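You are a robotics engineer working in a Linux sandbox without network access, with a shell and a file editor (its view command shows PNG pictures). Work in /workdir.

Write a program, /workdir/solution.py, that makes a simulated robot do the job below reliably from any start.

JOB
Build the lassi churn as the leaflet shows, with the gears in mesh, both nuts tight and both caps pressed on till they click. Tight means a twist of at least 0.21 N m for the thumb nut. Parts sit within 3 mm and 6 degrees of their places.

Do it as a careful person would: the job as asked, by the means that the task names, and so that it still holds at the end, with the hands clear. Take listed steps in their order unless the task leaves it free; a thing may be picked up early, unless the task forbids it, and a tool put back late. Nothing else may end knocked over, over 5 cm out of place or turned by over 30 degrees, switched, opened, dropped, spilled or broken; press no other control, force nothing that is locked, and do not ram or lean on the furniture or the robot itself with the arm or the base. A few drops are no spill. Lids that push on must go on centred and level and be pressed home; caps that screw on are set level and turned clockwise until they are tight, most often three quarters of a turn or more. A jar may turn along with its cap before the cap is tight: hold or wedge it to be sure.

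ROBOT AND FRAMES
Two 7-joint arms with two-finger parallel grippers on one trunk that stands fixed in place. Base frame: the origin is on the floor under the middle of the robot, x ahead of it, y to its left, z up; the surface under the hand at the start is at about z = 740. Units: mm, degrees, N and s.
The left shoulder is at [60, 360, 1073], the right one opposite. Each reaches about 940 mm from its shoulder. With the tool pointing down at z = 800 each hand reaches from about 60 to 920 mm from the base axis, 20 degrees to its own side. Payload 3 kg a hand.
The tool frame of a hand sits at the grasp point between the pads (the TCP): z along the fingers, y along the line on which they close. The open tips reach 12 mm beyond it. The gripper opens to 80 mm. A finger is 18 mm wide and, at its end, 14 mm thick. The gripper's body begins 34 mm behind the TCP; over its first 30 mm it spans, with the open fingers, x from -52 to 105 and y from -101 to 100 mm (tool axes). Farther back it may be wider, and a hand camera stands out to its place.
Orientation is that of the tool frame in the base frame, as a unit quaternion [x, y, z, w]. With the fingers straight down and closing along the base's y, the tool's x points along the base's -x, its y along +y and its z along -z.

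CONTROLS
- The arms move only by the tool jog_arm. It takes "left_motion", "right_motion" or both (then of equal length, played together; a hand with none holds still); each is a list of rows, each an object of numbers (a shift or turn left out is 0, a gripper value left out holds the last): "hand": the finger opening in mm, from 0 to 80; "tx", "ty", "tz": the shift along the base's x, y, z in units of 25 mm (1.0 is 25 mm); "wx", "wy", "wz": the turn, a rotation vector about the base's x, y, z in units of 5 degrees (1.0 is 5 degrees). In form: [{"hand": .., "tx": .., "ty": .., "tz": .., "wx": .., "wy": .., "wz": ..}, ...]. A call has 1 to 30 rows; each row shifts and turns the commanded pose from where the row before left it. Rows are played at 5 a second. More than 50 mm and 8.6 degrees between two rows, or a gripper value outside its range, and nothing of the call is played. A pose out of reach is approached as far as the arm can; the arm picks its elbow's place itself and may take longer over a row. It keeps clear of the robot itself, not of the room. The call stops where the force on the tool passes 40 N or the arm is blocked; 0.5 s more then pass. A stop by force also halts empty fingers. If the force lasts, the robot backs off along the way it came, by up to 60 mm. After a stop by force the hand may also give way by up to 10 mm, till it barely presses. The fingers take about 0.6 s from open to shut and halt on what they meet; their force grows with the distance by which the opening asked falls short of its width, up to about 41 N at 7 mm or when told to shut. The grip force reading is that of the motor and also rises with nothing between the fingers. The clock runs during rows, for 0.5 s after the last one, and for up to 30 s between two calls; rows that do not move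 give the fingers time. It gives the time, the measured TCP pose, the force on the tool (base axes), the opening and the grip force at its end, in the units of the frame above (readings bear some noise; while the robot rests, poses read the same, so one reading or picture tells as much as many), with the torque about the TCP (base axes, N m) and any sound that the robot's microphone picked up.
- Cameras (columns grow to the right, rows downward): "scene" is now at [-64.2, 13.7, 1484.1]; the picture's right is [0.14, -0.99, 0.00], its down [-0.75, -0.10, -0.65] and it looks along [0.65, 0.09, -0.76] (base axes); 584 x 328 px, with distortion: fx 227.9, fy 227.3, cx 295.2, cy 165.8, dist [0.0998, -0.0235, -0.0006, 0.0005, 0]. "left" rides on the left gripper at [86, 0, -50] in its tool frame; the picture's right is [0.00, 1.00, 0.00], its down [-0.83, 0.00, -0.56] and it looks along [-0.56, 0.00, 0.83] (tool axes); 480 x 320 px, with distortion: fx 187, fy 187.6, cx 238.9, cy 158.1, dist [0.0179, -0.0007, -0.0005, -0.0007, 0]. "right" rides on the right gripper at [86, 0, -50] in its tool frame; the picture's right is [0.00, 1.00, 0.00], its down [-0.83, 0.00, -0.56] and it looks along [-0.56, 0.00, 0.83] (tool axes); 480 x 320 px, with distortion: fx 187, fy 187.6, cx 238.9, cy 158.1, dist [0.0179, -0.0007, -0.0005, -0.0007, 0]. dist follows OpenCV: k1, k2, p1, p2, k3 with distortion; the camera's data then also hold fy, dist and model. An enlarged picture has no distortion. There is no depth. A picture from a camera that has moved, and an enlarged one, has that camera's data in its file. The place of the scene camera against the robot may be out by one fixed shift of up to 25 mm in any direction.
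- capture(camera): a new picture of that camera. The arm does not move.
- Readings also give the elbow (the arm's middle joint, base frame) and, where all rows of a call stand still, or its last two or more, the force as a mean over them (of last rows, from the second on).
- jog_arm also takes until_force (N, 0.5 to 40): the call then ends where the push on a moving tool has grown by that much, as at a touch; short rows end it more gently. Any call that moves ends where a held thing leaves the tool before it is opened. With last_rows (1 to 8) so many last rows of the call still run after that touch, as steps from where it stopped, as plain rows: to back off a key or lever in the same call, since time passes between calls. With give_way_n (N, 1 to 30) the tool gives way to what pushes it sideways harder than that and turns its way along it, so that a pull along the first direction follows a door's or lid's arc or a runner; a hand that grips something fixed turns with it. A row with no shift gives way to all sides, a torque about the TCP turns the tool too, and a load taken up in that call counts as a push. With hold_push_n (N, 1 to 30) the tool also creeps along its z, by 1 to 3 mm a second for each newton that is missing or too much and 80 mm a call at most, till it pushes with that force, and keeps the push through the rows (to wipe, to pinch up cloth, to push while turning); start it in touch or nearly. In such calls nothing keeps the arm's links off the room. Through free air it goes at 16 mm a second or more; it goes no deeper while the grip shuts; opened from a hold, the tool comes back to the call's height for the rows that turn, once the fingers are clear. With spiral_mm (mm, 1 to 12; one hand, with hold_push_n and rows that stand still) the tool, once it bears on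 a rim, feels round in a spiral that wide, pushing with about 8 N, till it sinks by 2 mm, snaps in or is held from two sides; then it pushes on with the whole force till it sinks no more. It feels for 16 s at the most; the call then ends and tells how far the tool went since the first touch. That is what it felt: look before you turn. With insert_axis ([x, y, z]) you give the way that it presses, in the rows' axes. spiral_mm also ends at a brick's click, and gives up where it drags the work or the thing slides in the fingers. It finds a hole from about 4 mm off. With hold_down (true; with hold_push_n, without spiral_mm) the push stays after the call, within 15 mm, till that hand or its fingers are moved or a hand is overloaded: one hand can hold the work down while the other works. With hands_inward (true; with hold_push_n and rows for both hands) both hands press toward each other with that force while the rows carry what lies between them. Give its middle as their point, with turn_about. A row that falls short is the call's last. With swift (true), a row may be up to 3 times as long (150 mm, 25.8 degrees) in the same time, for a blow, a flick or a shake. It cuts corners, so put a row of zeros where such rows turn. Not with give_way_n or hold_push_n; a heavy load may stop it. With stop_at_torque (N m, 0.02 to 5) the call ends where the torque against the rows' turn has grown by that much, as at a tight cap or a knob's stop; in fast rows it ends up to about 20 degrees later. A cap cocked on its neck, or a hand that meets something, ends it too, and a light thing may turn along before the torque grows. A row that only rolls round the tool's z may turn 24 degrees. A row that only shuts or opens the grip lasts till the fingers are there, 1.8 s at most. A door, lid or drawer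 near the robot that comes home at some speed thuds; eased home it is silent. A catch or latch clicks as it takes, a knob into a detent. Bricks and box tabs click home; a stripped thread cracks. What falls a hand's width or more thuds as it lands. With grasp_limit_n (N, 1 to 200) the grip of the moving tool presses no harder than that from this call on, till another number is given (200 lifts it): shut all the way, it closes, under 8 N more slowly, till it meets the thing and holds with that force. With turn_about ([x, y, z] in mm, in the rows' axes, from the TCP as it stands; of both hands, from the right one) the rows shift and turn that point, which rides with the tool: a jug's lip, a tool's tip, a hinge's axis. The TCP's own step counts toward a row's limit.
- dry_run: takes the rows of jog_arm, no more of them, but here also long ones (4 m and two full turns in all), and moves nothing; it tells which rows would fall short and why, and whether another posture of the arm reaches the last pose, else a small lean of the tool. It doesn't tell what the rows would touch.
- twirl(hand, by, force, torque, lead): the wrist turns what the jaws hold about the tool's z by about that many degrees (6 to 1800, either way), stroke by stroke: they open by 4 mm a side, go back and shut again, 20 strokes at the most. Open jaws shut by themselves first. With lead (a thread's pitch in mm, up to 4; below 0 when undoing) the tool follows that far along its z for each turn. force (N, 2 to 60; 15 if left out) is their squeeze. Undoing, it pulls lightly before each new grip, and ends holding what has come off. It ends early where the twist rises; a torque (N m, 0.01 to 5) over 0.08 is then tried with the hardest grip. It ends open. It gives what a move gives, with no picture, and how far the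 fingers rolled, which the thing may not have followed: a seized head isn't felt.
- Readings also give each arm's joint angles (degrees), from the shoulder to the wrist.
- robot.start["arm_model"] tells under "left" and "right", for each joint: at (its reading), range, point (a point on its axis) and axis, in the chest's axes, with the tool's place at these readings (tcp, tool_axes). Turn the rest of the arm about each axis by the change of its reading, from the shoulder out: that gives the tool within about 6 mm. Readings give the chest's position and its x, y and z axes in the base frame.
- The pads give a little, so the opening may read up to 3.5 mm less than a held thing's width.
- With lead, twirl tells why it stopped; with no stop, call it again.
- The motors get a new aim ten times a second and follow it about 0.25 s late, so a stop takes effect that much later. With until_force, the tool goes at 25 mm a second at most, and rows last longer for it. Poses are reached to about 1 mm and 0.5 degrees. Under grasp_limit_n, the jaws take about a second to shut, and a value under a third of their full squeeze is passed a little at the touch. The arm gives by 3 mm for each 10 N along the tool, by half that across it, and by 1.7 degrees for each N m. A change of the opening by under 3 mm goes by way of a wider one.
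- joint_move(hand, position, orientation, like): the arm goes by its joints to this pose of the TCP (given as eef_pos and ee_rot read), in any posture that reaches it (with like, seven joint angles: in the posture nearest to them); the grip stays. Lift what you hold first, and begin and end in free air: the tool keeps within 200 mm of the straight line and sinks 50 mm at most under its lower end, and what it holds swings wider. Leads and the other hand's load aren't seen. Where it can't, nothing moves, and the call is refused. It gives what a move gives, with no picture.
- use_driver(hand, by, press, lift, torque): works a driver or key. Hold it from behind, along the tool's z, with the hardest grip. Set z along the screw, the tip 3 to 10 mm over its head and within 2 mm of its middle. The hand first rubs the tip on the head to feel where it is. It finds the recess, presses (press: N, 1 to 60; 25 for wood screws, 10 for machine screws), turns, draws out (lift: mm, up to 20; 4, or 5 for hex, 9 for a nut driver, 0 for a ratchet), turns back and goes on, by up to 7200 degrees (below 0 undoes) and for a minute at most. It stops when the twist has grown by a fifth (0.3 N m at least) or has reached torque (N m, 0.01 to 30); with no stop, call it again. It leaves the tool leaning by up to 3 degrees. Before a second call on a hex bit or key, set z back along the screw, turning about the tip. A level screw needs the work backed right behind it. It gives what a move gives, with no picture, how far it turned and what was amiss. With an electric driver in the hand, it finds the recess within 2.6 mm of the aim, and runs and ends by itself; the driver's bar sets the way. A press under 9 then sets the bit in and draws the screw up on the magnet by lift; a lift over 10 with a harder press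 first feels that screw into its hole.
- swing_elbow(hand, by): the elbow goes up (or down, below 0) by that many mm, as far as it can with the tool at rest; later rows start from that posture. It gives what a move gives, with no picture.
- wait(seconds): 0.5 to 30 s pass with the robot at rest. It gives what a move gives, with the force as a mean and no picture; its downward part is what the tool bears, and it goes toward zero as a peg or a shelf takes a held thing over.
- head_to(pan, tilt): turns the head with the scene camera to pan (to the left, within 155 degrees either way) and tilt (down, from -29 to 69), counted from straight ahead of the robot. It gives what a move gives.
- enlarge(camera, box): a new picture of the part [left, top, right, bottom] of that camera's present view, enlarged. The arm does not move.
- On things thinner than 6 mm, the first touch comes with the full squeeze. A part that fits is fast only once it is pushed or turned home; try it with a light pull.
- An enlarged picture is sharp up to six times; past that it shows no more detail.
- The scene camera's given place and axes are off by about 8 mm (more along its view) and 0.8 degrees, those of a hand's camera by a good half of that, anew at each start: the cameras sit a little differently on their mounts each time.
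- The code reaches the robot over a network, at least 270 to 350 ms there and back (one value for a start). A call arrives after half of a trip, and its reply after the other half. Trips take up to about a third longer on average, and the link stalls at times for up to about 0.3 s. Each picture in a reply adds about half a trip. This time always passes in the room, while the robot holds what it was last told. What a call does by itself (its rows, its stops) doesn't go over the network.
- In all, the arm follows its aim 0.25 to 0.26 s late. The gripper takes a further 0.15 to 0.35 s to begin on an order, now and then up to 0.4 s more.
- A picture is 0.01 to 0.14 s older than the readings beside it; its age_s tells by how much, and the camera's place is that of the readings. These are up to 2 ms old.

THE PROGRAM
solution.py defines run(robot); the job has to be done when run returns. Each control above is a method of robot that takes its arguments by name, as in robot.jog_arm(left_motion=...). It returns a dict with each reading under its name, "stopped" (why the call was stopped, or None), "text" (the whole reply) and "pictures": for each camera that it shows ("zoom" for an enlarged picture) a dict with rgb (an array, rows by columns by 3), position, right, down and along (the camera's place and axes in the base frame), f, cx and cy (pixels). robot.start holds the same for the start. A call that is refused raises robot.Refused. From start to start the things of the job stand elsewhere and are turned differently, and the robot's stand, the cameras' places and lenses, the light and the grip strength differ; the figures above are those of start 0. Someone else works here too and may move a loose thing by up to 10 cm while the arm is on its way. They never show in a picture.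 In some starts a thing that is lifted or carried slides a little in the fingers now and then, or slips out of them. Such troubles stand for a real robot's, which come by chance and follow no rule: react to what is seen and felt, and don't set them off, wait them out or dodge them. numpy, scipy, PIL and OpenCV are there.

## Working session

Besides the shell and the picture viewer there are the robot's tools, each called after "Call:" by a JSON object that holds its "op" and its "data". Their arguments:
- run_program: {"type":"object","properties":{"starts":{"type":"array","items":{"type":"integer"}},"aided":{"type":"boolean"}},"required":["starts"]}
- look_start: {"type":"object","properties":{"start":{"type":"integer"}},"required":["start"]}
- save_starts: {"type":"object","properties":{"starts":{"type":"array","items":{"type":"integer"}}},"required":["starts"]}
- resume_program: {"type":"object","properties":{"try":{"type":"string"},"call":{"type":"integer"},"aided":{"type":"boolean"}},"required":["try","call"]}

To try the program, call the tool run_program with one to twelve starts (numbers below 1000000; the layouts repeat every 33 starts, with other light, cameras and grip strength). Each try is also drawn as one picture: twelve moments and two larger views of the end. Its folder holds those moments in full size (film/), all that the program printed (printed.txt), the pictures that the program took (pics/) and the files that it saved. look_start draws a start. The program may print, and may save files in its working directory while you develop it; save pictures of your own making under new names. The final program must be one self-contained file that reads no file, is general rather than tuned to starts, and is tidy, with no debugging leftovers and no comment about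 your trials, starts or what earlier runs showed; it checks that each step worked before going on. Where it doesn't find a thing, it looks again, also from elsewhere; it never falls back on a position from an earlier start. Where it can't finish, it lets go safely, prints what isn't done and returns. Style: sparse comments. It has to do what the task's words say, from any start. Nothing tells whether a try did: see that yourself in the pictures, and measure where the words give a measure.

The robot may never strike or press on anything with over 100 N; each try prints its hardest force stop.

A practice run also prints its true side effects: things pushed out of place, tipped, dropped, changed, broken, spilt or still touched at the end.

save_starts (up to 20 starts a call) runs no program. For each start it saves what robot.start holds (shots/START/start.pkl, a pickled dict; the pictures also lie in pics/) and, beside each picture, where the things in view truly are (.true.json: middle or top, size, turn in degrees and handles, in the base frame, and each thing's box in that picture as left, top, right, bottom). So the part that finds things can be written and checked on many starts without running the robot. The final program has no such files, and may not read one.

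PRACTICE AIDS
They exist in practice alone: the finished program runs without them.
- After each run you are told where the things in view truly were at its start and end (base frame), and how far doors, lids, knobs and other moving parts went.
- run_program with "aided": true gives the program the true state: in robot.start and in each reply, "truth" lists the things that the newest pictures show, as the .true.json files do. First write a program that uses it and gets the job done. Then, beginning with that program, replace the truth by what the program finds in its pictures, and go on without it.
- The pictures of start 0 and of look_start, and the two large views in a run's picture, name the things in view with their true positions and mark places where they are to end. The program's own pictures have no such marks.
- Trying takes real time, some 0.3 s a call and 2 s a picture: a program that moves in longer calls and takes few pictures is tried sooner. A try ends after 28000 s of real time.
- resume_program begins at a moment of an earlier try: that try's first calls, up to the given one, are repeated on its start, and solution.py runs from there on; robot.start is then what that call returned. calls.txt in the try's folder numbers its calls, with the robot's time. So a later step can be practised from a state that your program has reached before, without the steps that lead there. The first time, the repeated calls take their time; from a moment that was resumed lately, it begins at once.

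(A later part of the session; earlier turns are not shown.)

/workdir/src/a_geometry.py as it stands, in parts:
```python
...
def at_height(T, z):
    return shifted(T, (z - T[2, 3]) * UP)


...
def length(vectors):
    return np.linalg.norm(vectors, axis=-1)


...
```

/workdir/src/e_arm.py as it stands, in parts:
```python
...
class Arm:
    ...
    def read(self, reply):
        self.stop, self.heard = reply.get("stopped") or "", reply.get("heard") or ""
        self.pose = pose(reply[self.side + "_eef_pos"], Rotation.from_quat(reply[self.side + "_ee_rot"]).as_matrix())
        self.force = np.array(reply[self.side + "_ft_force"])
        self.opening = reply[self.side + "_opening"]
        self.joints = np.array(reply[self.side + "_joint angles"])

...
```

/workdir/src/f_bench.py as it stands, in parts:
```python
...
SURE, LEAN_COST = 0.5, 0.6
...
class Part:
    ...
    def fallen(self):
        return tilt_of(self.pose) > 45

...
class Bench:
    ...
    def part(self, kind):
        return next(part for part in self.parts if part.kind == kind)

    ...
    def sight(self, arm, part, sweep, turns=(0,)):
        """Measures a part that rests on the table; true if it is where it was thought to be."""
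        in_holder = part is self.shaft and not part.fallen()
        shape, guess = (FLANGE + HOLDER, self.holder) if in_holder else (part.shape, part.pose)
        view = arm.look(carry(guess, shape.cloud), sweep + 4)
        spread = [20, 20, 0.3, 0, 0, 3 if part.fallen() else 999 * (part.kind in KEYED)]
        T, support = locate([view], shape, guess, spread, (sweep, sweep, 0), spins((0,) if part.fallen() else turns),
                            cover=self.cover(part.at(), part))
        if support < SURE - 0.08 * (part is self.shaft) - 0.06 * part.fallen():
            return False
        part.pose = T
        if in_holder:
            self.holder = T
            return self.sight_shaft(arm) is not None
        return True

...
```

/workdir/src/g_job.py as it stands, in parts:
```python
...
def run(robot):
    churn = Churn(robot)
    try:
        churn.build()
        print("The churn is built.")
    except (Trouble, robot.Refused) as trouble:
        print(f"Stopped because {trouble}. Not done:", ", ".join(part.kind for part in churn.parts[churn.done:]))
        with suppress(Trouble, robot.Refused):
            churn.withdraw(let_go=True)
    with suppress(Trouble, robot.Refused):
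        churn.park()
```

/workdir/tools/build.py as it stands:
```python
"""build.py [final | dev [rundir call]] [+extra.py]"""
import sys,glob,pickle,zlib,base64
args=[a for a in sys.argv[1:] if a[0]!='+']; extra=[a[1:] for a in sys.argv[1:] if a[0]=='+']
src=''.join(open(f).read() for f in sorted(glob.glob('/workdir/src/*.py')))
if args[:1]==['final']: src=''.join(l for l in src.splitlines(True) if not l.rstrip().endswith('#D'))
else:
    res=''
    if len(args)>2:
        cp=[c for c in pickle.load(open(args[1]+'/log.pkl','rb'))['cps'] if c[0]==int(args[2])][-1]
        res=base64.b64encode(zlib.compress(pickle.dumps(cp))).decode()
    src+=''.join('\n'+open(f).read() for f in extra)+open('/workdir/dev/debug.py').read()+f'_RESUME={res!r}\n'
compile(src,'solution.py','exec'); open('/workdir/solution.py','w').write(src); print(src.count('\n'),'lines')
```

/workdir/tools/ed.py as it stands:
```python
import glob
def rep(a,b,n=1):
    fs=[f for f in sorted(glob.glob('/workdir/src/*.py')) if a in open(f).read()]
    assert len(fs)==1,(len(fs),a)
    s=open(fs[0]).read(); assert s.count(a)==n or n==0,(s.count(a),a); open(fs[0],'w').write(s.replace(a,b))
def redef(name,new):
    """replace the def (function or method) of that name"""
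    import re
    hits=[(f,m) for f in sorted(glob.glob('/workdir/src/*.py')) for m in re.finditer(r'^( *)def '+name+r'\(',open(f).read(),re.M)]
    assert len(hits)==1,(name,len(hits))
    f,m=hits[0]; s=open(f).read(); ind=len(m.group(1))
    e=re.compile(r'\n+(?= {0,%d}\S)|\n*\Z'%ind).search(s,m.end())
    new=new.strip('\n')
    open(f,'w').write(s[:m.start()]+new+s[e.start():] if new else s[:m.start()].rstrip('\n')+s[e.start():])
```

```bash
cd /workdir && cat src/e_arm.py src/c_vision.py
```

```text
# ---------------------------------------------------------------- arms

DOWN = np.diag([-1.0, 1.0, -1.0])
PALM, UPPER_ARM, FOREARM, FOLDED, REACH = 34.0, 327.0, 393.0, 235.0, 713.0
FOREARM_BALLS = grid((-0.1, 0, 0.15, 0.3, 0.45, 0.6), (0, 38, 76))


def tool_at(position, yaw, lean=0.0):
    return pose(position, turn((0, 0, yaw)) @ turn((0, -lean, 0)) @ DOWN)


@lru_cache(None)
def hand_boxes(gap):
    """One half of the hand: pad, finger, body, its thick middle, plug, camera and wrist."""
    return np.array([[(-9.5, gap, -7), (9.5, gap + 15, 12)], [(-11, gap + 6, -PALM), (11, gap + 27, -7)],
                     [(-20, 0, -100), (20, 103, -PALM)], [(-32, 0, -100), (32, 75, -PALM)],
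                     [(-53, 0, -80), (0, 17, -43)], [(0, 0, -100), (112, 15, -46)], [(-50, 0, -260), (50, 92, -100)]])


def clearance(tool, opening, cloud):
    """The least distance from the hand to a cloud of points; below zero where they overlap."""
    local = carry(inverse(tool), cloud)
    local[:, 1] = abs(local[:, 1])
    local = local[(abs(local[:, 0] - 30) < 110) & (local[:, 1] < 130) & (local[:, 2] < 40)]
    boxes = hand_boxes(round(opening) / 2)
    outside = np.maximum(boxes[:, :1] - local, local - boxes[:, 1:])
    return (length(np.maximum(outside, 0)) + np.minimum(outside.max(-1), 0)).min(initial=30)


def tip_depth(lean):
    """How far the fingertips reach below the tool's origin."""
    return 12 * np.cos(np.radians(lean)) + 8 * abs(np.sin(np.radians(lean)))


def hand_bottom(tool):
    return carry(tool, [(112, 0, -46), (-53, 0, -43), (-32, 0, -PALM)])[:, 2].min()


class Arm:
    def __init__(self, robot, side):
        self.robot, self.side = robot, side
        self.sign = 1 if side == "left" else -1
        self.shoulder = np.add(robot.start["chest position"], robot.start["arm_model"][side]["point"][1])
        self.rest = tool_at(self.shoulder + [270, 200 * self.sign, 10], 20 * self.sign)
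        self.mount, self.pad_views, self.missed = MOUNT, [], []
        self.load, self.held, self.width = None, None, 0.0
        self.read(robot.start)
        self.aim = self.pose

    def read(self, reply):
        self.stop, self.heard = reply.get("stopped") or "", reply.get("heard") or ""
        self.pose = pose(reply[self.side + "_eef_pos"], Rotation.from_quat(reply[self.side + "_ee_rot"]).as_matrix())
        self.force = np.array(reply[self.side + "_ft_force"])
        self.opening = reply[self.side + "_opening"]
        self.joints = np.array(reply[self.side + "_joint angles"])

    def resting(self):
        return length((self.aim - self.rest)[:3, 3]) < 30

    def split(self, T):
        """Position, tilt and yaw, the yaw counted the way round that the wrist can turn."""
        tilt = swing(-UP, T[:3, 2])
        middle = bearing(T[:3, 3] - self.shoulder) - 45 * self.sign
        return np.r_[T[:3, 3], turn_of(tilt)[:2], middle + wrap(yaw_of(tilt.T @ T[:3, :3] @ DOWN) - middle)]

    def twist(self, T):
        return self.split(T)[5] - bearing(T[:3, 3] - self.shoulder) + 45 * self.sign

    def crossing(self, point, limit):
        """By how many degrees past the limit the arm has to reach across the chest."""
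        return max(-self.sign * bearing(point - self.shoulder) - limit, 0)

    def wrist(self, T):
        """The way from the shoulder to the wrist joint."""
        flange = T[:3, 3] - 207 * T[:3, 2] - self.shoulder
        return flange - 88 * unit(flange - T[:3, 2] * (flange @ T[:3, 2]))

    def stretch(self, T):
        return length(self.wrist(T))

    def forearm_clearance(self, T, cloud):
        wrist = self.wrist(T)
        ahead, left = unit(wrist), heading(bearing(wrist) + 90)
        along = (wrist @ wrist + UPPER_ARM ** 2 - FOREARM ** 2) / (2 * length(wrist))
        elbow = along * ahead + np.sqrt(max(UPPER_ARM ** 2 - along ** 2, 0)) * unit(UP - ahead * ahead[2])
        share, inward = FOREARM_BALLS.T[..., None]
        balls = self.shoulder + wrist + share * (elbow - wrist) - inward * (1 - share) * self.sign * left
        cloud = cloud[cloud[:, 2] > balls[:, 2].min() - 100]
        return length(cloud - balls[:, None]).min(initial=100) - 66

    def strain(self, T):
        """Zero for an easy pose, growing toward the limits of reach and wrist, and infinite past them."""
        stretch, twist = self.stretch(T), abs(self.twist(T))
        if not FOLDED < stretch < REACH or twist > 156:
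            return np.inf
        backward = T[:3, 2] @ heading(bearing(self.shoulder - T[:3, 3]))
        misses = sum(length((T - missed)[:2, 3]) < 70 and abs(T - missed)[:3, :3].max() < 0.4 for missed in self.missed)
        return (max(stretch - 660, 290 - stretch, 0) / 5 + 3 * max(stretch - 705, 0) + (twist / 60) ** 2
                + 150 * max(backward - stretch / 900, 0) + 8 * self.crossing(T[:3, 3], 70) + 50 * misses)

    def within_reach(self, T):
        for _ in range(150):
            if FOLDED <= self.stretch(T) <= REACH:
                break
            T = shifted(T, np.sign(self.stretch(T) - FOLDED) * 3 * heading(bearing(self.shoulder - T[:3, 3])))
        return T

    def path(self, *goals, speed=200.0, count=None):
        """Poses a row apart that lead through the goals, easing in and out of each leg."""
        poses, start = [], self.split(self.aim)
        start[5] += 360 * round((self.sign * (self.joints[6] + 45) - self.twist(self.aim)) / 360)
        for goal in goals:
            leg = self.split(goal) - start
            rows = max(5 * length(leg[:3]) / speed, length(leg[3:]) / 7.5, 1e-3)
            if count or speed > 60 and rows > 1:
                pace = np.r_[0.5, np.ones(count - 2 if count else int(np.ceil(rows - 0.9))), 0.4]
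            else:
                pace = np.ones(int(np.ceil(rows)))
            for x in start + np.cumsum(pace)[:, None] / pace.sum() * leg:
                poses.append(pose(x[:3], turn((*x[3:5], 0)) @ turn((0, 0, x[5])) @ DOWN))
            start = start + leg
        return poses

    def rows(self, poses, opening=None):
        rows = []
        for a, b in zip([self.aim] + poses, poses):
            steps = np.r_[(b - a)[:3, 3] / 25, turn_of(b[:3, :3] @ a[:3, :3].T) / 5]
            rows.append(dict(zip(("tx", "ty", "tz", "wx", "wy", "wz"), steps.tolist())))
            if opening is not None:
                rows[-1]["hand"] = float(np.clip(opening, 0, 80))
        return {self.side + "_motion": rows}

    def follow(self, poses, opening=None, **options):
        """Plays the poses; true if nothing stopped the hand."""
        for first in range(0, len(poses), 30):
            leg = poses[first:first + 30]
            self.read(self.robot.jog_arm(**self.rows(leg, opening), **options))
            stopped = self.stop or length((leg[-1] - self.pose)[:3, 3]) > 15
            if "on the row's line" in self.stop:
                way = np.concatenate([np.linspace(a, b, 30) for a, b in zip([self.aim] + leg, leg)])
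                reached = way[length((way - self.pose)[:, :3, 3]).argmin()]
                self.aim = pose(reached[:3, 3], turn_of(reached))
            else:
                if stopped: note('   stop:', self.stop, 'short', (leg[-1] - self.pose)[:3, 3], 'F', self.force, self.joints)  #D
                self.aim = self.pose if stopped else leg[-1]
            self.mind_load()
            if stopped:
                return False
        return True

    def mind_load(self):
        part = self.load
        if part:
            part.pose = self.aim @ self.held
            if self.opening < 0.55 * self.width:
                self.load = part.pose = None
                raise Slip(f"the {part.kind} slipped out of the fingers")

    def move(self, *goals, speed=200.0, opening=None, **options):
        return self.follow(self.path(*goals, speed=speed), opening, **options)

    def grip(self, opening, **options):
        self.follow([self.aim], opening, **options)

    def work(self, control, **options):
        self.read(getattr(self.robot, control)(hand=self.side, **options))
        self.aim = self.pose

    def winding(self):
        return max(abs(self.joints[2]), abs(self.joints[4]) - 2 * lean_of(self.aim))

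    def unwind(self):
        """Brings the elbow back over the line from shoulder to hand."""
        like = self.joints * [0, 1, 0, 1, 0, 1, 0]
        like[0] = -self.sign * bearing(self.wrist(self.aim))
        like[6] = self.sign * self.twist(self.aim) - 45
        note('unwind', self.side, self.joints)  #D
        with suppress(self.robot.Refused):
            self.work("joint_move", position=self.aim[:3, 3].tolist(), like=like.tolist(),
                      orientation=Rotation.from_matrix(self.aim[:3, :3]).as_quat().tolist())
        note('unwound', self.joints)  #D

    def picture(self, box):
        reply = self.robot.enlarge(camera=self.side, box=[int(edge) for edge in box])
        view = View(reply["pictures"]["zoom"], self.mount, self.opening)
        log_view(self, view, reply)  #D
        if length(self.force[:2]) < 3:
            error = inverse(self.aim) @ view.tool
            self.aim = self.aim @ pose(0.4 * error[:3, 3], 0.4 * turn_of(error))
        return view

    def look(self, points, margin):
        """An enlarged picture of the points with a margin in mm around them."""
        local = carry(inverse(self.aim @ self.mount), np.reshape(points, (-1, 3)))
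        local = (local[:, None] + margin * np.r_[np.eye(3), -np.eye(3)]).reshape(-1, 3)
        size = np.array([480, 320])
        pixels = np.clip(187.3 * local[:, :2] / np.maximum(local[:, 2:], 5) + [239, 158], 0, size)
        half = size * max((np.ptp(pixels, axis=0) / size).max(), 1 / 6) / 2
        middle = np.clip((pixels.min(0) + pixels.max(0)) / 2, half, size - half)
        return self.picture(np.r_[middle - half, middle + half])


def move_both(arms, goals, opening=None):
    count = max(len(arm.path(goal)) for arm, goal in zip(arms, goals)) + 1
    paths = [arm.path(goal, count=count) for arm, goal in zip(arms, goals)]
    for first in range(0, count, 30):
        left, right = (arm.rows(poses[first:first + 30], opening) for arm, poses in zip(arms, paths))
        reply = arms[0].robot.jog_arm(**left, **right)
        for arm, poses in zip(arms, paths):
            arm.read(reply)
            arm.aim = arm.pose if reply["stopped"] else poses[:first + 30][-1]
        if reply["stopped"]:
            raise Trouble("the arms were stopped: " + reply["stopped"])
# ---------------------------------------------------------------- fitting shapes to pictures

MOUNT = pose((86.5, 0, -50.4), turn((0, -34.18, 0)) @ turn((0, 0, 90)))


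def sample(image, pixels):
    flat = np.ascontiguousarray(pixels, np.float32).reshape(-1, pixels.shape[-2], 2)
    return cv2.remap(image, flat, None, cv2.INTER_LINEAR).reshape(pixels.shape[:-1] + image.shape[2:])


def blur(image, sigma):
    return cv2.GaussianBlur(image, (0, 0), sigma)


class View:
    """An enlarged picture of a hand camera, with the poses of the tool and the camera."""

    def __init__(self, picture, mount, opening):
        self.rgb = picture["rgb"]
        self.f, self.centre = picture["f"], np.array([picture["cx"], picture["cy"]])
        self.size = np.array(self.rgb.shape[1::-1])
        axes = Rotation.from_matrix(np.c_[picture["right"], picture["down"], picture["along"]]).as_matrix()
        self.tool = pose(picture["position"], axes) @ inverse(MOUNT)
        self.camera = self.tool @ mount
        self.fingers = fingers(round(opening)).placed(self.tool)
        self.tensors = {}

    def pixels(self, local):
        return self.f * local[..., :2] / np.maximum(local[..., 2:], 1.0) + self.centre

    def project(self, points):
        return self.pixels(carry(inverse(self.camera), points))

    def contains(self, pixels, margin=4):
        return ((pixels > margin) & (pixels < self.size - 1 - margin)).all(-1)

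    def tensor(self, sigma):
        """Colour gradient tensor in units of the picture's grain, with shadow edges played down."""
        if sigma not in self.tensors:
            image = blur(self.rgb.astype(np.float32), sigma)
            around = blur(image, 2 * sigma + 2) + 8
            level = length(around)[..., None]
            hue = around / level
            gx, gy = ((g - 0.6 * hue * (g * hue).sum(2, keepdims=True)) / np.sqrt(level)
                      for g in np.gradient(image, axis=(1, 0)))
            xx, yy, xy = (gx * gx).sum(2), (gy * gy).sum(2), (gx * gy).sum(2)
            grain = 4 * np.median(xx + yy) + (0.03 / sigma) ** 2
            self.tensors[sigma] = (np.dstack([xx + yy, xx - yy, 2 * xy]) / grain).astype(np.float32)
        return self.tensors[sigma]


class Trace:
    """The edges of a shape as one view should show them."""

    def __init__(self, view, shape, to_camera, cover=None):
        points, tangents, weight = shape.outline(inverse(to_camera)[:3, 3], cover)
        pixels = view.pixels(carry(to_camera, points))
        along = view.pixels(carry(to_camera, points + 0.1 * tangents)) - pixels
        self.scale = view.f / np.median(carry(to_camera, shape.edges[:, :3])[:, 2])
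        keep = view.contains(pixels)
        self.view, self.points, self.pixels = view, points[keep], pixels[keep]
        self.weight = (weight * np.minimum(10 * length(along) / self.scale, 1))[keep]
        self.normals = unit(along[keep])[:, ::-1] * [1, -1]
        nx, ny = self.normals.T
        self.double = np.c_[nx * nx - ny * ny, 2 * nx * ny]

    def agreement(self, pixels, sigma):
        """How well the picture's edges run along the trace when it is drawn at these pixels."""
        t = sample(self.view.tensor(sigma), pixels)
        return (t[..., 1:] * self.double).sum(-1) / (t[..., 0] + 1) @ self.weight

    def snap(self, reach):
        """The offset to the nearest strong edge across each sample, and the trust in it."""
        steps = np.arange(-reach - 1, reach + 1.01, 0.5)
        t = sample(self.view.tensor(1.2), self.pixels[:, None] + steps[:, None] * self.normals[:, None])
        across = np.sqrt(np.maximum((t[..., 1:] * self.double[:, None]).sum(-1), 0))
        left, middle, right = across[:, :-2], across[:, 1:-1], across[:, 2:]
        merit = np.sqrt(middle) * np.exp(-(steps[1:-1] / reach) ** 2) * ((middle > left) & (middle >= right))
        best = np.arange(len(merit)), merit.argmax(1)
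        a, b, c = left[best], middle[best], right[best]
        offset = steps[1:-1][best[1]] + np.clip(0.25 * (c - a) / (2 * b - a - c + 1e-6), -0.5, 0.5)
        return offset, (merit[best] > 0) * b * b / (t[:, 1:-1, 0][best] + 1)


def settle(shots, place, spread, x=None, reaches=(1.6, 1.0, 0.6, 0.4, 0.4)):
    """Adjusts x until the shapes, put before their cameras by place(x), lie on the pictures' edges."""
    spread = np.asarray(spread, float)
    x = np.zeros(len(spread)) if x is None else np.array(x, float)
    free = np.flatnonzero(spread)
    support = 0.0
    for reach in reaches:
        now = place(x)
        nudged = [place(x + 0.01 * np.eye(len(x))[k]) for k in free]
        normal, pull = np.diag(spread[free] ** -2), -x[free] / spread[free] ** 2
        found = total = 0.0
        for k, (view, shape, cover) in enumerate(shots):
            trace = Trace(view, shape, now[k], cover)
            if len(trace.points) < 8:
                continue
            window = max(reach * trace.scale, 2.0 + reach)
            offset, trust = trace.snap(window)
            moved = np.array([view.pixels(carry(T[k], trace.points)) for T in nudged]) - trace.pixels
            slope = (moved * trace.normals).sum(-1).T / 0.01
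            weight = 0.15 * trace.weight * trust / (1 + (2.5 * offset / window) ** 2)
            normal += slope.T * weight @ slope
            pull += slope.T * weight @ offset
            found += trace.weight @ (trust * (abs(offset) < 0.7 * window))
            total += trace.weight.sum()
        x[free] += np.linalg.solve(normal, pull)
        support = found / max(total, 15)
    return x, support


def locate(views, shape, guess, spread, sweep=(0, 0, 0), turns=((0, 0, 0),), frame=None, cover=None, step=1.0):
    """The pose of a shape near a guess, and the share of its edges that the pictures bear out.

    The shifts within sweep and the given turns are tried first, in the axes of frame and about its origin.
    """
    frame = pose(guess[:3, 3]) if frame is None else frame
    local = inverse(frame) @ guess
    to_cameras = [inverse(view.camera) @ frame for view in views]
    covers = [view.fingers + (cover or Shape()) for view in views]
    offsets = grid(*(np.linspace(-s, s, 2 * round(s / step) + 1) for s in sweep))

    def place(x):
        return [T @ pose(x[:3], x[3:]) @ local for T in to_cameras]

    def shots(x):
        back = inverse(frame @ pose(x[:3], x[3:]) @ local)
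        return [(view, shape, hidden.placed(back)) for view, hidden in zip(views, covers)]

    tries = []
    for rotation in turns:
        x = np.r_[0, 0, 0, rotation]
        score, total = np.zeros(len(offsets)), 1e-6
        for (view, _, hidden), T, to_camera in zip(shots(x), place(x), to_cameras):
            trace = Trace(view, shape, T, hidden)
            if len(trace.points) >= 8:
                pixels = view.pixels(carry(T, trace.points) + (offsets @ to_camera[:3, :3].T)[:, None])
                score += trace.agreement(pixels, 1.2 * max(1, round(trace.scale * step / 3.5)))
                total += trace.weight.sum()
        tries.append((score.max() / total, np.r_[offsets[score.argmax()], rotation]))
    tries.sort(key=lambda entry: -entry[0])
    x, support = max((settle(shots(x), place, spread, x) for _, x in tries[:2]), key=lambda entry: entry[1])
    return frame @ pose(x[:3], x[3:]) @ local, support


def fit_mount(mount, pad_views, ring_views, place):
    """The camera's pose on the hand and the place of the base's ring that suit all views, and their support."""
    pads, first = open_pads(), inverse(MOUNT) @ mount
    rings = [locate([view], RING, pose(place), [9, 9, 3, 0, 0, 0], (12, 12, 0))[0] for view in ring_views]
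    seen = [inverse(mount)] * 2 + [inverse(view.camera) @ ring for view, ring in zip(ring_views, rings)]
    points = [(0, -45, 0), (0, 45, 0)] + [(0, 0, BOARD)] * len(rings)

    def before_camera(x):
        back = inverse(MOUNT @ pose(x[:3], x[3:6]))
        return [back] * 2 + [back @ inverse(view.tool) @ pose(place + x[6:]) for view in ring_views]

    def misfit(x):
        rays = [unit(carry(a, point)) - unit(carry(b, point)) for a, b, point in zip(before_camera(x), seen, points)]
        return np.r_[1000 * np.ravel(rays), x / spread]

    spread = np.array([8, 8, 8, 0.4, 0.4, 0.4, 8, 8, 1.5])
    x = least_squares(misfit, np.r_[first[:3, 3], turn_of(first), 0, 0, 0]).x
    shots = [(view, pads, None) for view in pad_views]
    shots += [(view, RING, view.fingers.placed(pose(-place))) for view in ring_views]
    x, support = settle(shots, before_camera, spread, x, (1.0, 0.8, 0.5, 0.4, 0.4))
    return MOUNT @ pose(x[:3], x[3:6]), place + x[6:], support
```

```bash
cd /workdir && cat dev/debug.py && cat tools/n && cat src/a_geometry.py | sed -n 1,129p
```

```text
# ---- debug layer
import pickle as _pk, sys as _sys, traceback as _tb, base64 as _b64, zlib as _zl
np.set_printoptions(precision=1, suppress=True, linewidth=220)
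_L = dict(views=[], fits=[], notes=[], calls=0, clock=0, cps=[], replies=[])
_N = {'churn base':'base','churn pot':'pot','churn shaft':'shaft','paddle wheel':'wheel','paddle spacer':'spacer','pot lid':'lid','pillar':'pillar','bridge':'bridge','shaft bush':'bush','axle collar':'collar','small gear':'pinion','crank gear':'crank','thumb nut':'nut','shaft cap':'blue cap','axle cap':'red cap'}
def note(*a, quiet=False):
    _L['notes'].append(('. ' if quiet else '') + f"[{_L['calls']} {_L['clock']:.0f}s] " + ' '.join(str(x) for x in a))
def log_view(arm, view, reply):
    view.id = len(_L['views']); view.truth = reply.get('truth')
    _L['views'].append(dict(pic={k: v for k, v in reply['pictures']['zoom'].items() if k != 'rgb'}, mount=arm.mount, opening=arm.opening,
                            side=arm.side, aim=arm.aim, call=_L['calls'], truth=view.truth))
_locate = locate
def locate(views, shape, guess, spread, sweep=(0, 0, 0), turns=((0, 0, 0),), frame=None, cover=None, step=1.0):
    T, s = _locate(views, shape, guess, spread, sweep, turns, frame, cover, step)
    f = _sys._getframe(1); kind = getattr(f.f_locals.get('part') or f.f_locals.get('nut') or f.f_locals.get('shaft'), 'kind', '') or ''.join(k for k, m in MARKS.items() if m is f.f_locals.get('mark')); tag = f.f_code.co_name + ' ' + kind
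    _L['fits'].append(dict(tag=tag, views=[v.id for v in views], edges=shape.edges.astype(np.float32), solids=shape.solids, guess=guess, T=T, s=s,
                           cover=cover.solids if cover else [], args=(spread, sweep, list(turns), frame), step=step))
    tr = [(t['centre'], t['foot_top_z'], t['yaw'], t['tilt']) for t in views[-1].truth or [] if _N.get(t['name']) == (kind or 'base') and np.hypot(*(np.array(t['centre'][:2]) - T[:2, 3])) < 30]
    note(f"  fit{len(_L['fits'])-1}", tag, T[:3, 3], round(yaw_of(T), 1), 'tilt', round(tilt_of(T), 1), 'd', (T - guess)[:3, 3], round(s, 2), *tr)
    return T, s
def _state(b):
    simple = lambda o: {k: v for k, v in vars(o).items() if k not in ('reply', 'pad_views', 'parts', 'arms', 'holds', 'first_views') and isinstance(v, (np.ndarray, list, tuple, bool, int, float, type(None), dict, set))}
    return dict(bench=simple(b), parts=[simple(p) for p in b.parts], arms=[dict(simple(a), load=b.parts.index(a.load) if a.load else None) for a in b.arms])
def checkpoint(b):
    _L['cps'].append((_L['calls'], _pk.dumps(_state(b)))); note('=== checkpoint', [p.kind for p in b.parts if not p.fitted][:1])
def restore(b):
    _B.append(b)
    if not _RESUME: return False
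    _L['calls'], s = _pk.loads(_zl.decompress(_b64.b64decode(_RESUME))); s = _pk.loads(s)
    vars(b).update(s['bench'])
    for p, d in zip(b.parts, s['parts']): vars(p).update({k: d[k] for k in d if k not in ('width', 'grip_height', 'height')})
    for a, d in zip(b.arms, s['arms']): vars(a).update(d); a.load = None if d['load'] is None else b.parts[d['load']]
    return True
_B, _SEEN = [], {}
def _watch(r):
    loads = [a.load.kind for b in _B for a in b.arms if a.load]
    for t in r.get('truth') or []:
        if 'centre' not in t: continue
        k, c = _N.get(t['name'], t['name']), np.array(t['centre']); old = _SEEN.setdefault(k, [])
        i = min(range(len(old)), key=lambda i: length(old[i] - c), default=None)
        if i is None or length(old[i] - c) > 20 and len(old) < (2 if k in ('wheel', 'nut', 'pillar') else 1): old.append(c); continue
        if length(old[i] - c) > 5 and k not in loads and (c[2] < 775 or length((c - _SEEN.get('base', [c * 0])[0])[:2]) > 125 or k == 'base'): note('MOVED', k, old[i], c, t['yaw'], t['tilt'])
        old[i] = c
class _Robot:
    def __init__(self, r): self._r, self.start, self.Refused = r, r.start, r.Refused
    def __getattr__(self, name):
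        def call(**kw):
            _L['calls'] += 1
            r = getattr(self._r, name)(**kw)
            _L['clock'] = r.get('clock', _L['clock'])
            _L['replies'].append((_L['calls'], name, {k: v for k, v in kw.items() if 'motion' not in k}, {k: v for k, v in r.items() if k not in ('pictures', 'truth')}))
            _watch(r)
            extra = {k: v for k, v in r.items() if k not in ('stopped', 'text', 'clock', 'truth', 'pictures', 'stops so far') and not k.startswith(('left', 'right', 'chest', 'head', 'stopped in row'))}
            if extra and name != 'enlarge': note('   reply', name, extra)
            return r
        return call
_run = run
def run(robot):
    try: _run(_Robot(robot))
    except Exception: note(_tb.format_exc()); print(_tb.format_exc()[-100:])
    finally:
        open('notes.txt', 'w').write('\n'.join(_L['notes']) + '\n'); _pk.dump(_L, open('log.pkl', 'wb'))
#!/bin/bash
# n run [from-call] [lines]
grep -v '^\. ' /workdir/runs/$1/notes.txt | awk -v f=${2:-0} '{c=substr($1,2)+0} /^\[/{on=(c>=f)} on' | grep -v '^  ' | head -${3:-200} | sed 's/  */ /g; s/\.0,/,/g; s/\.0\]/]/g' | cut -c1-170
"""Builds the lassi churn: finds the parts with the hand cameras and fits them in the leaflet's order."""
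from collections import namedtuple
from contextlib import suppress
from functools import cached_property, lru_cache
from itertools import product

import cv2
import numpy as np
from scipy.optimize import least_squares
from scipy.spatial.transform import Rotation

TABLE = 740.0
UP = np.array([0.0, 0.0, 1.0])


class Trouble(Exception):
    """A step did not go as it should."""


class Hitch(Trouble):
    """A trouble that leaves the part in the hand."""


class Slip(Trouble):
    """The part has left the fingers."""


class Loss(Trouble):
    """A trouble that trying again will not mend."""


# ---------------------------------------------------------------- poses

def turn(vector):
    return cv2.Rodrigues(np.radians(np.asarray(vector, float)))[0]


def turn_of(R):
    return Rotation.from_matrix(R[:3, :3]).as_rotvec(degrees=True)


def pose(position=(0, 0, 0), rotation=(0, 0, 0)):
    T = np.eye(4)
    T[:3, :3] = rotation if np.ndim(rotation) == 2 else turn(rotation)
    T[:3, 3] = position
    return T


def upright(position, yaw=0.0):
    return pose(position, (0, 0, yaw))


def inverse(T):
    return pose(-T[:3, 3] @ T[:3, :3], T[:3, :3].T)


def carry(T, points):
    return np.asarray(points, float) @ T[:3, :3].T + T[:3, 3]


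def shifted(T, by):
    return pose(T[:3, 3] + by, T[:3, :3])


def at_height(T, z):
    return shifted(T, (z - T[2, 3]) * UP)


def slid_to(T, z):
    """The pose moved to a height, along its own axis if that is near upright."""
    axis = T[:3, 2] if tilt_of(T) < 8 else UP
    return shifted(T, (z - T[2, 3]) / axis[2] * axis)


def yaw_of(T):
    return np.degrees(np.arctan2(T[1, 0], T[0, 0]))


def tilt_of(T):
    return np.degrees(np.arccos(np.clip(T[2, 2], -1, 1)))


def lean_of(tool):
    return 180 - tilt_of(tool)


def heading(yaw):
    return np.array([np.cos(np.radians(yaw)), np.sin(np.radians(yaw)), 0.0])


def bearing(vector):
    return np.degrees(np.arctan2(vector[1], vector[0]))


def wrap(angle, period=360):
    return (angle + period / 2) % period - period / 2


def length(vectors):
    return np.linalg.norm(vectors, axis=-1)


def unit(vectors):
    return vectors / np.maximum(length(vectors), 1e-9)[..., None]


def swing(a, b):
    """The shortest rotation that takes direction a to direction b."""
    axis = np.cross(a, b)
    return turn(unit(axis) * np.degrees(np.arctan2(length(axis), np.dot(a, b))))


def grid(*axes):
    return np.stack(np.meshgrid(*axes, indexing="ij"), -1).reshape(-1, len(axes))


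def circle(radius, count, start=0.0):
    angles = np.radians(start + np.arange(count) * 360 / count)
    return radius * np.c_[np.cos(angles), np.sin(angles)]


def spins(yaws):
    return [(0, 0, yaw) for yaw in yaws]


def shifts(step):
    return [pose((x, y, 0)) for x, y in np.r_[circle(step, 5), circle(2 * step, 8)]]
```

```bash
cd /workdir && cat src/d_chart.py
```

```text
# ---------------------------------------------------------------- finding parts on the table

def tint(rgb):
    """Redness, blueness and brightness on a log scale."""
    red, green, blue = np.moveaxis(np.log(np.asarray(rgb, np.float32) + 10), -1, 0)
    return np.stack([red - green, blue - green, (red + green + blue) / 3], -1)


class Look:
    """A part from above: how far it spreads, and its upper face's height, circles, and tint within a band."""

    def __init__(self, spread, height, circles, band, colour):
        self.spread, self.height, self.circles, self.band, self.colour = spread, height, circles, band, np.array(colour)

    def mismatch(self, colour):
        error = length((colour - self.colour) * [1, 1, 0.3])
        return 0.5 * (error / (0.1 + 0.4 * length(self.colour[:2]))) ** 2


LOOKS = {
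    "base": Look(150, 27, (52.7, 55.6), (10, 45), (0.22, -0.07, -0.4)),
    "pot": Look(50, 88, (49,), (0, 45), (-0.11, 0.19, -0.46)),
    "lid": Look(54, 9, (54,), (25, 50), (-0.13, 0.23, 0.28)),
    "crank": Look(39, 19, (5.5, 11), (7, 28), (0.72, 0.1, -0.68)),
    "red cap": Look(9, 12, (9,), (0, 7), (0.68, 0.13, -0.5)),
    "wheel": Look(34, 19, (5, 11), (6, 10), (0.49, -0.24, -0.31)),
    "pinion": Look(18, 19, (5, 11), (6, 13), (-0.34, 0.48, -0.55)),
    "bridge": Look(128, 14, (9,), (11, 16), (0.23, -0.1, -0.44)),
    "pillar": Look(14, 112, (5, 14), (7, 13), (0.24, -0.13, -0.53)),
    "nut": Look(14, 14, (4.5, 14), (6, 13), (0.08, -0.5, -0.21)),
    "bush": Look(12, 19, (5, 11.3), (6, 10), (-0.12, 0.21, 0.31)),
    "spacer": Look(10, 12, (5, 10), (5, 9), (-0.48, -0.13, -0.46)),
    "blue cap": Look(9, 12, (9,), (0, 7), (-0.43, 0.57, -0.41)),
    "collar": Look(12, 9, (5.5, 12), (6, 11), (-0.07, 0.16, -0.69)),
    "shaft": Look(25, 23, (8, 25), (10, 23), (0.04, -0.1, -0.06)),
}
# The tilts at which a part can lie once it has fallen over.
STANCES = {"shaft": (92, 101), "wheel": (90, 157, 180), "spacer": (90,), "pillar": (90,), "nut": (90, 180),
           "collar": (90,), "bush": (75, 90, 180), "pinion": (90, 118, 180), "blue cap": (90, 180), "red cap": (90, 180)}
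# The widths of a leaflet and of this workplace, which runs from the table's left edge to the neighbour's things.
LEAFLET, WORKPLACE = 420.0, 920.0
BOARDS = {"base": (135, 67.5), "bridge": (128, 18)}


class Chart:
    """The table from above, merged from several views for one height at a time, leaving out some point clouds."""

    STEP, CORNER, SIZE = 1.5, np.array([150.0, -650.0]), (600, 940)

    def __init__(self, views, without=()):
        self.views, self.without, self.layers = views, without, {}
        rows, columns = np.indices(self.SIZE[::-1])
        self.places = (self.CORNER + self.STEP * np.dstack([columns, rows])).astype(np.float32)
        self.woods = [np.median(tint(rgb[weight > 0.3][::7]), 0) for rgb, weight in self.flattened(0)]

    def flattened(self, height):
        plane = np.array([[self.STEP, 0, self.CORNER[0]], [0, self.STEP, self.CORNER[1]],
                          [0, 0, TABLE + height], [0, 0, 1]])
        for view in self.views:
            lens = np.array([[view.f, 0, view.centre[0]], [0, view.f, view.centre[1]], [0, 0, 1]])
            frame = np.pad(np.ones(view.size[::-1] - 4, np.float32), 2)
            for cloud in self.without:
                cv2.fillConvexPoly(frame, cv2.convexHull(view.project(cloud).astype(np.int32)), 0)
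            frame = cv2.erode(frame, np.ones((7, 7)))
            flat = cv2.warpPerspective(np.dstack([view.rgb, frame]), lens @ inverse(view.camera)[:3] @ plane,
                                       self.SIZE, flags=cv2.WARP_INVERSE_MAP | cv2.INTER_LINEAR)
            eye = view.camera[:3, 3].astype(np.float32)
            slant = np.hypot(*np.moveaxis(self.places - eye[:2], -1, 0)) / (eye[2] - TABLE - height)
            yield flat[..., :3], (flat[..., 3] * np.clip(1.5 - slant, 0, 0.7)).astype(np.float32)

    def layer(self, height):
        """The tint against the table's, and the edge direction as a doubled angle."""
        if height not in self.layers:
            total = np.zeros((*self.SIZE[::-1], 6), np.float32)
            for wood, (rgb, weight) in zip(self.woods, self.flattened(height)):
                x, y, w, h = cv2.boundingRect((weight > 0).astype(np.uint8))
                if min(w, h) > 2:
                    part = np.s_[y:y + h, x:x + w]
                    colour = tint(rgb[part]) - wood
                    gy, gx = np.gradient(blur(colour, 0.8), axis=(0, 1))
                    xx, yy, xy = (np.einsum("ijk,ijk->ij", a, b) for a, b in ((gx, gx), (gy, gy), (gx, gy)))
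                    power = xx + yy + 0.025 ** 2
                    features = np.dstack([colour, (xx - yy) / power, 2 * xy / power, np.ones_like(power)])
                    total[part] += weight[part][..., None] * features
            self.layers[height] = total[..., :5] / np.maximum(total[..., 5:], 0.5)
        return self.layers[height]

    def kernel_places(self, radius):
        half = int(radius / self.STEP) + 2
        rows, columns = np.indices((2 * half + 1,) * 2) - half
        return self.STEP * (columns + 1j * rows)

    def roundness(self, height, radii):
        """How well edges follow these circles around each place."""
        offset = self.kernel_places(max(radii))
        rings = sum(np.maximum(0, 1 - abs(abs(offset) - radius) / self.STEP) for radius in radii)
        kernel = rings / rings.sum() * np.exp(2j * np.angle(offset))
        layer = self.layer(height)
        return cv2.filter2D(layer[..., 3], -1, kernel.real) + cv2.filter2D(layer[..., 4], -1, kernel.imag)

    def around(self, image, inner, outer):
        radius = abs(self.kernel_places(outer))
        band = (radius >= inner) & (radius <= outer)
        return cv2.filter2D(image, -1, band / band.sum())

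    def likeness(self, look):
        colour = self.layer(look.height)[..., :3]
        if look.height > 100:
            colour = (colour + self.layer(14)[..., :3]) / 2
        crowded = self.around(length(colour[..., :2]), look.spread + 6, look.spread + 16) * (look.height < 30)
        return self.roundness(look.height, look.circles) - look.mismatch(self.around(colour, *look.band)) - 1.5 * crowded

    def streaks(self, half_length, half_width):
        """How well edges run along a bar through each place, at the turn that suits best."""
        layer, offset, best = self.layer(12), self.kernel_places(half_length), 0
        for along in np.exp(1j * np.radians(np.arange(0, 180, 4))):
            bar = (abs((offset / along).real) < half_length) & (abs((offset / along).imag) < half_width)
            edges = layer[..., 3:] @ np.float32([-(along ** 2).real, -(along ** 2).imag])
            best = np.maximum(best, cv2.filter2D(edges, -1, bar / bar.sum()))
        return best

    def hints(self, kind):
        """How much each place looks like a part of this kind, whichever way up it lies."""
        look, fallen = LOOKS[kind], 0
        if kind == "shaft":
            fallen = self.streaks(80, 7)
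        elif kind in STANCES:
            match = np.exp(-2 * look.mismatch(self.layer(12)[..., :3]))
            fallen = blur(match, max(look.spread, look.height / 2) / 2.2 / self.STEP)
        return np.maximum(self.likeness(look), 2 * fallen)

    def peaks(self, merit, count, apart):
        """The best values of an image of the table, with their places."""
        for _ in range(count):
            place = self.places[np.unravel_index(merit.argmax(), merit.shape)]
            yield merit.max(), place
            merit = np.where(length(self.places - place) < apart, -9, merit)

    def board_sides(self, centre, half_length, half_width):
        """How well edges run along the sides of a board, at each degree of its turn."""
        sides = grid(np.linspace(-half_length, half_length, 60), (-half_width, half_width)) @ [1, 1j]
        turns = np.exp(1j * np.radians(np.arange(180.0)))[:, None]
        points = (complex(*(centre - self.CORNER)) + turns * sides) / self.STEP
        seen = sample(blur(self.layer(14)[..., 3:].copy(), 1), np.dstack([points.real, points.imag])) @ [1, 1j]
        return -(seen / turns ** 2).real.mean(1)

    def find(self, kind, allowed):
        """The pose of the likeliest part of this kind among the allowed places."""
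        options = []
        for merit, centre in self.peaks(np.where(allowed, self.likeness(LOOKS[kind]), -9), 5 if kind in BOARDS else 1, 20):
            sides = self.board_sides(centre, *BOARDS[kind]) if kind in BOARDS else np.zeros(1)
            options.append((merit + sides.max(), upright((*centre, TABLE + 4 * (kind == "shaft")), sides.argmax())))
        return max(options, key=lambda option: option[0])[1]

    def brink(self):
        """The y of the table's left edge."""
        profile = np.median(self.layer(0)[:, 130:430, 2], 1)
        ys = self.places[3:-3, 0, 1]
        return float(ys[np.argmax((profile[:-6] - profile[6:]) * (ys > 250))])

    def leaflets(self):
        """The middles of the pale front edges of the two leaflets that stand behind the parts."""
        colour, span = self.layer(4), round(LEAFLET / self.STEP)
        strip = cv2.blur(np.clip((colour[..., 1] - colour[..., 0]) / 0.3, 0, 1) * (colour[..., 2] > -0.6), (5, 1))
        step = cv2.blur(np.pad(strip - np.roll(strip, 6, 1) - 0.2, ((span, span), (0, 0))), (1, span))
        places = self.CORNER + self.STEP * (np.dstack(np.indices(step.shape)[::-1]) - [0, span])
        step[places[..., 0] < 650] = -1
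        edges = []
        while len(edges) < 2 and step.max() > 0.03:
            edges.append(places[np.unravel_index(step.argmax(), step.shape)])
            apart = abs(places - edges[-1])
            step[(apart[..., 0] > 60) | (apart[..., 1] < LEAFLET)] = -1
        return [(max(x for x, _ in edges), y) for _, y in edges]
```

```bash
cd /workdir && cp -r src bak/src_0230 && python3 - <<'E'
exec(open('tools/ed.py').read())
rep('''        if support < SURE - 0.08 * (part is self.shaft) - 0.06 * part.fallen():
            return False
        part.pose = T
        if in_holder:
            self.holder = T
''','''        unmoved = length((T - guess)[:3, 3]) < 1.5
        if support < SURE - 0.08 * (part is self.shaft or unmoved) - 0.06 * part.fallen():
            return False
        part.pose = at_height(T, guess[2, 3])
        if in_holder:
            self.holder = part.pose
''')
rep('''    except (Trouble, robot.Refused) as trouble:
        print(f"Stopped because''','''    except (Trouble, robot.Refused, ValueError) as trouble:
        print(f"Stopped because''')
E
python3 -c "import numpy as np; print(np.linalg.LinAlgError.__mro__)"
python3 tools/build.py dev && time tools/mockall
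```

```text
(<class 'numpy.linalg.LinAlgError'>, <class 'ValueError'>, <class 'Exception'>, <class 'BaseException'>, <class 'object'>)
1847 lines
start 0
 time 1077 calls 329 cpu 13 
start 1
 time 1055 calls 325 cpu 13 bridge/hand:6
start 2
 time 1059 calls 327 cpu 26 
start 3
 time 1076 calls 329 cpu 13 
start 4
 time 1080 calls 330 cpu 17 
start 5
 grasp bridge left [838. 178. 774. -3. -5. -33.] 10 32 (0, 6, 0, 240) 52.4 
 grasp pinion right [ 913. -160. 766. 19. -31. 212.] 22 80 (0, -36, 6, 150) STAGE 154.0 
 set down pinion [460. 31. 740.] 0 [460. 37. 766. -36. -1. 92.] 21.6 pinion
 grasp red cap right [790. -88. 756. 5. 3. 120.] 18 40 (0, 6, 0, 0) 50.5 
 time 1093 calls 343 cpu 32 pinion/hand:3 red cap/arm:9
start 6
 time 1047 calls 326 cpu 18 
start 7
 grasp spacer left [578. 296. 756. -3. 18. 10.] 20 42 (0, -18, 0, 0) 36.7 
 time 1086 calls 330 cpu 29 spacer/arm:9 bridge/hand:6
start 8
 grasp crank right [ 912. -377. 766. 10. -28. 19.] 22 44 (1, 30, 0, 340) STAGE 56.6 
 set down crank [ 440. -224. 740.] 0 [ 440. -224. 766. 27. -13. 64.] 20.8 crank
 time 1088 calls 340 cpu 21 
start 9
 grasp bridge left [714. -33. 774. 6. 2. -72.] 10 32 (0, -6, 0, 10) 39.7 
 grasp collar right [ 869. -225. 756. 23. -8. 70.] 24 80 (0, 24, 0, 0) STAGE 116.2 
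 set down collar [560. 314. 740.] 0 [560. 314. 756. 15. -18. 40.] 23.4 collar
 grasp red cap right [776. -94. 756. 1. 6. -10.] 18 80 (0, -6, 0, 0) 73.8 
 time 1100 calls 343 cpu 27 collar/hand:5 red cap/arm:9
start 10
 grasp nut right [ 645. -143. 757. 6. 17. 160.] 28 50 (0, 18, 0, 0) STAGE 44.5 
 set down nut [440. 272. 740.] 0 [440. 272. 757. 18. 3. 100.] 10.8 nut
 time 1102 calls 342 cpu 28 
start 11
 grasp pillar right [ 916. -336. 851. 4. -24. 10.] 28 50 (0, 24, 0, 0) STAGE 50.0 
 set down pillar [440. 175. 740.] 0 [440. 175. 851. 24. 4. 100.] 14.4 pillar
 time 1104 calls 342 cpu 20 bridge/hand:6
start 12
 time 1072 calls 329 cpu 23 bridge/hand:6 collar/hand:3
start 13
 grasp spacer left [842. 421. 756. -14. -12. -50.] 20 42 (0, 18, 0, 0) 47.8 
 set down nut [700. -4. 740.] 0 [700. -4. 756. 0. 0. 70.] 0.0 nut
 time 1102 calls 344 cpu 26 spacer/hand:7 wheel/fold:-6
start 14
 grasp bridge left [ 712. 106. 774. 1. 6. -194.] 10 32 (0, 6, 0, 260) 38.9 
 grasp crank right [ 845. -224. 783. -2. -12. -11.] 17.8 39.8 (0, 12, 0, 100) STAGE 60.0 
 set down crank [440. -24. 740.] 0 [463. -33. 783. 12. -2. 79.] 7.2 crank
 time 1120 calls 344 cpu 24 
start 18
 grasp spacer left [754. 56. 755. 2. 6. -20.] 20 42 (0, -6, 0, 0) 44.6 
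 grasp red cap left [ 792. 42. 757. -24. 4. -100.] 18 40 (0, 24, 0, 0) STAGE 65.0 
 set down red cap [ 580. -188. 740.] 0 [ 580. -188. 757. -4. -24. -10.] 16.5 red cap
 time 1115 calls 343 cpu 35 spacer/arm:5
real	3m24.025s
user	6m1.713s
sys	0m2.455s
```

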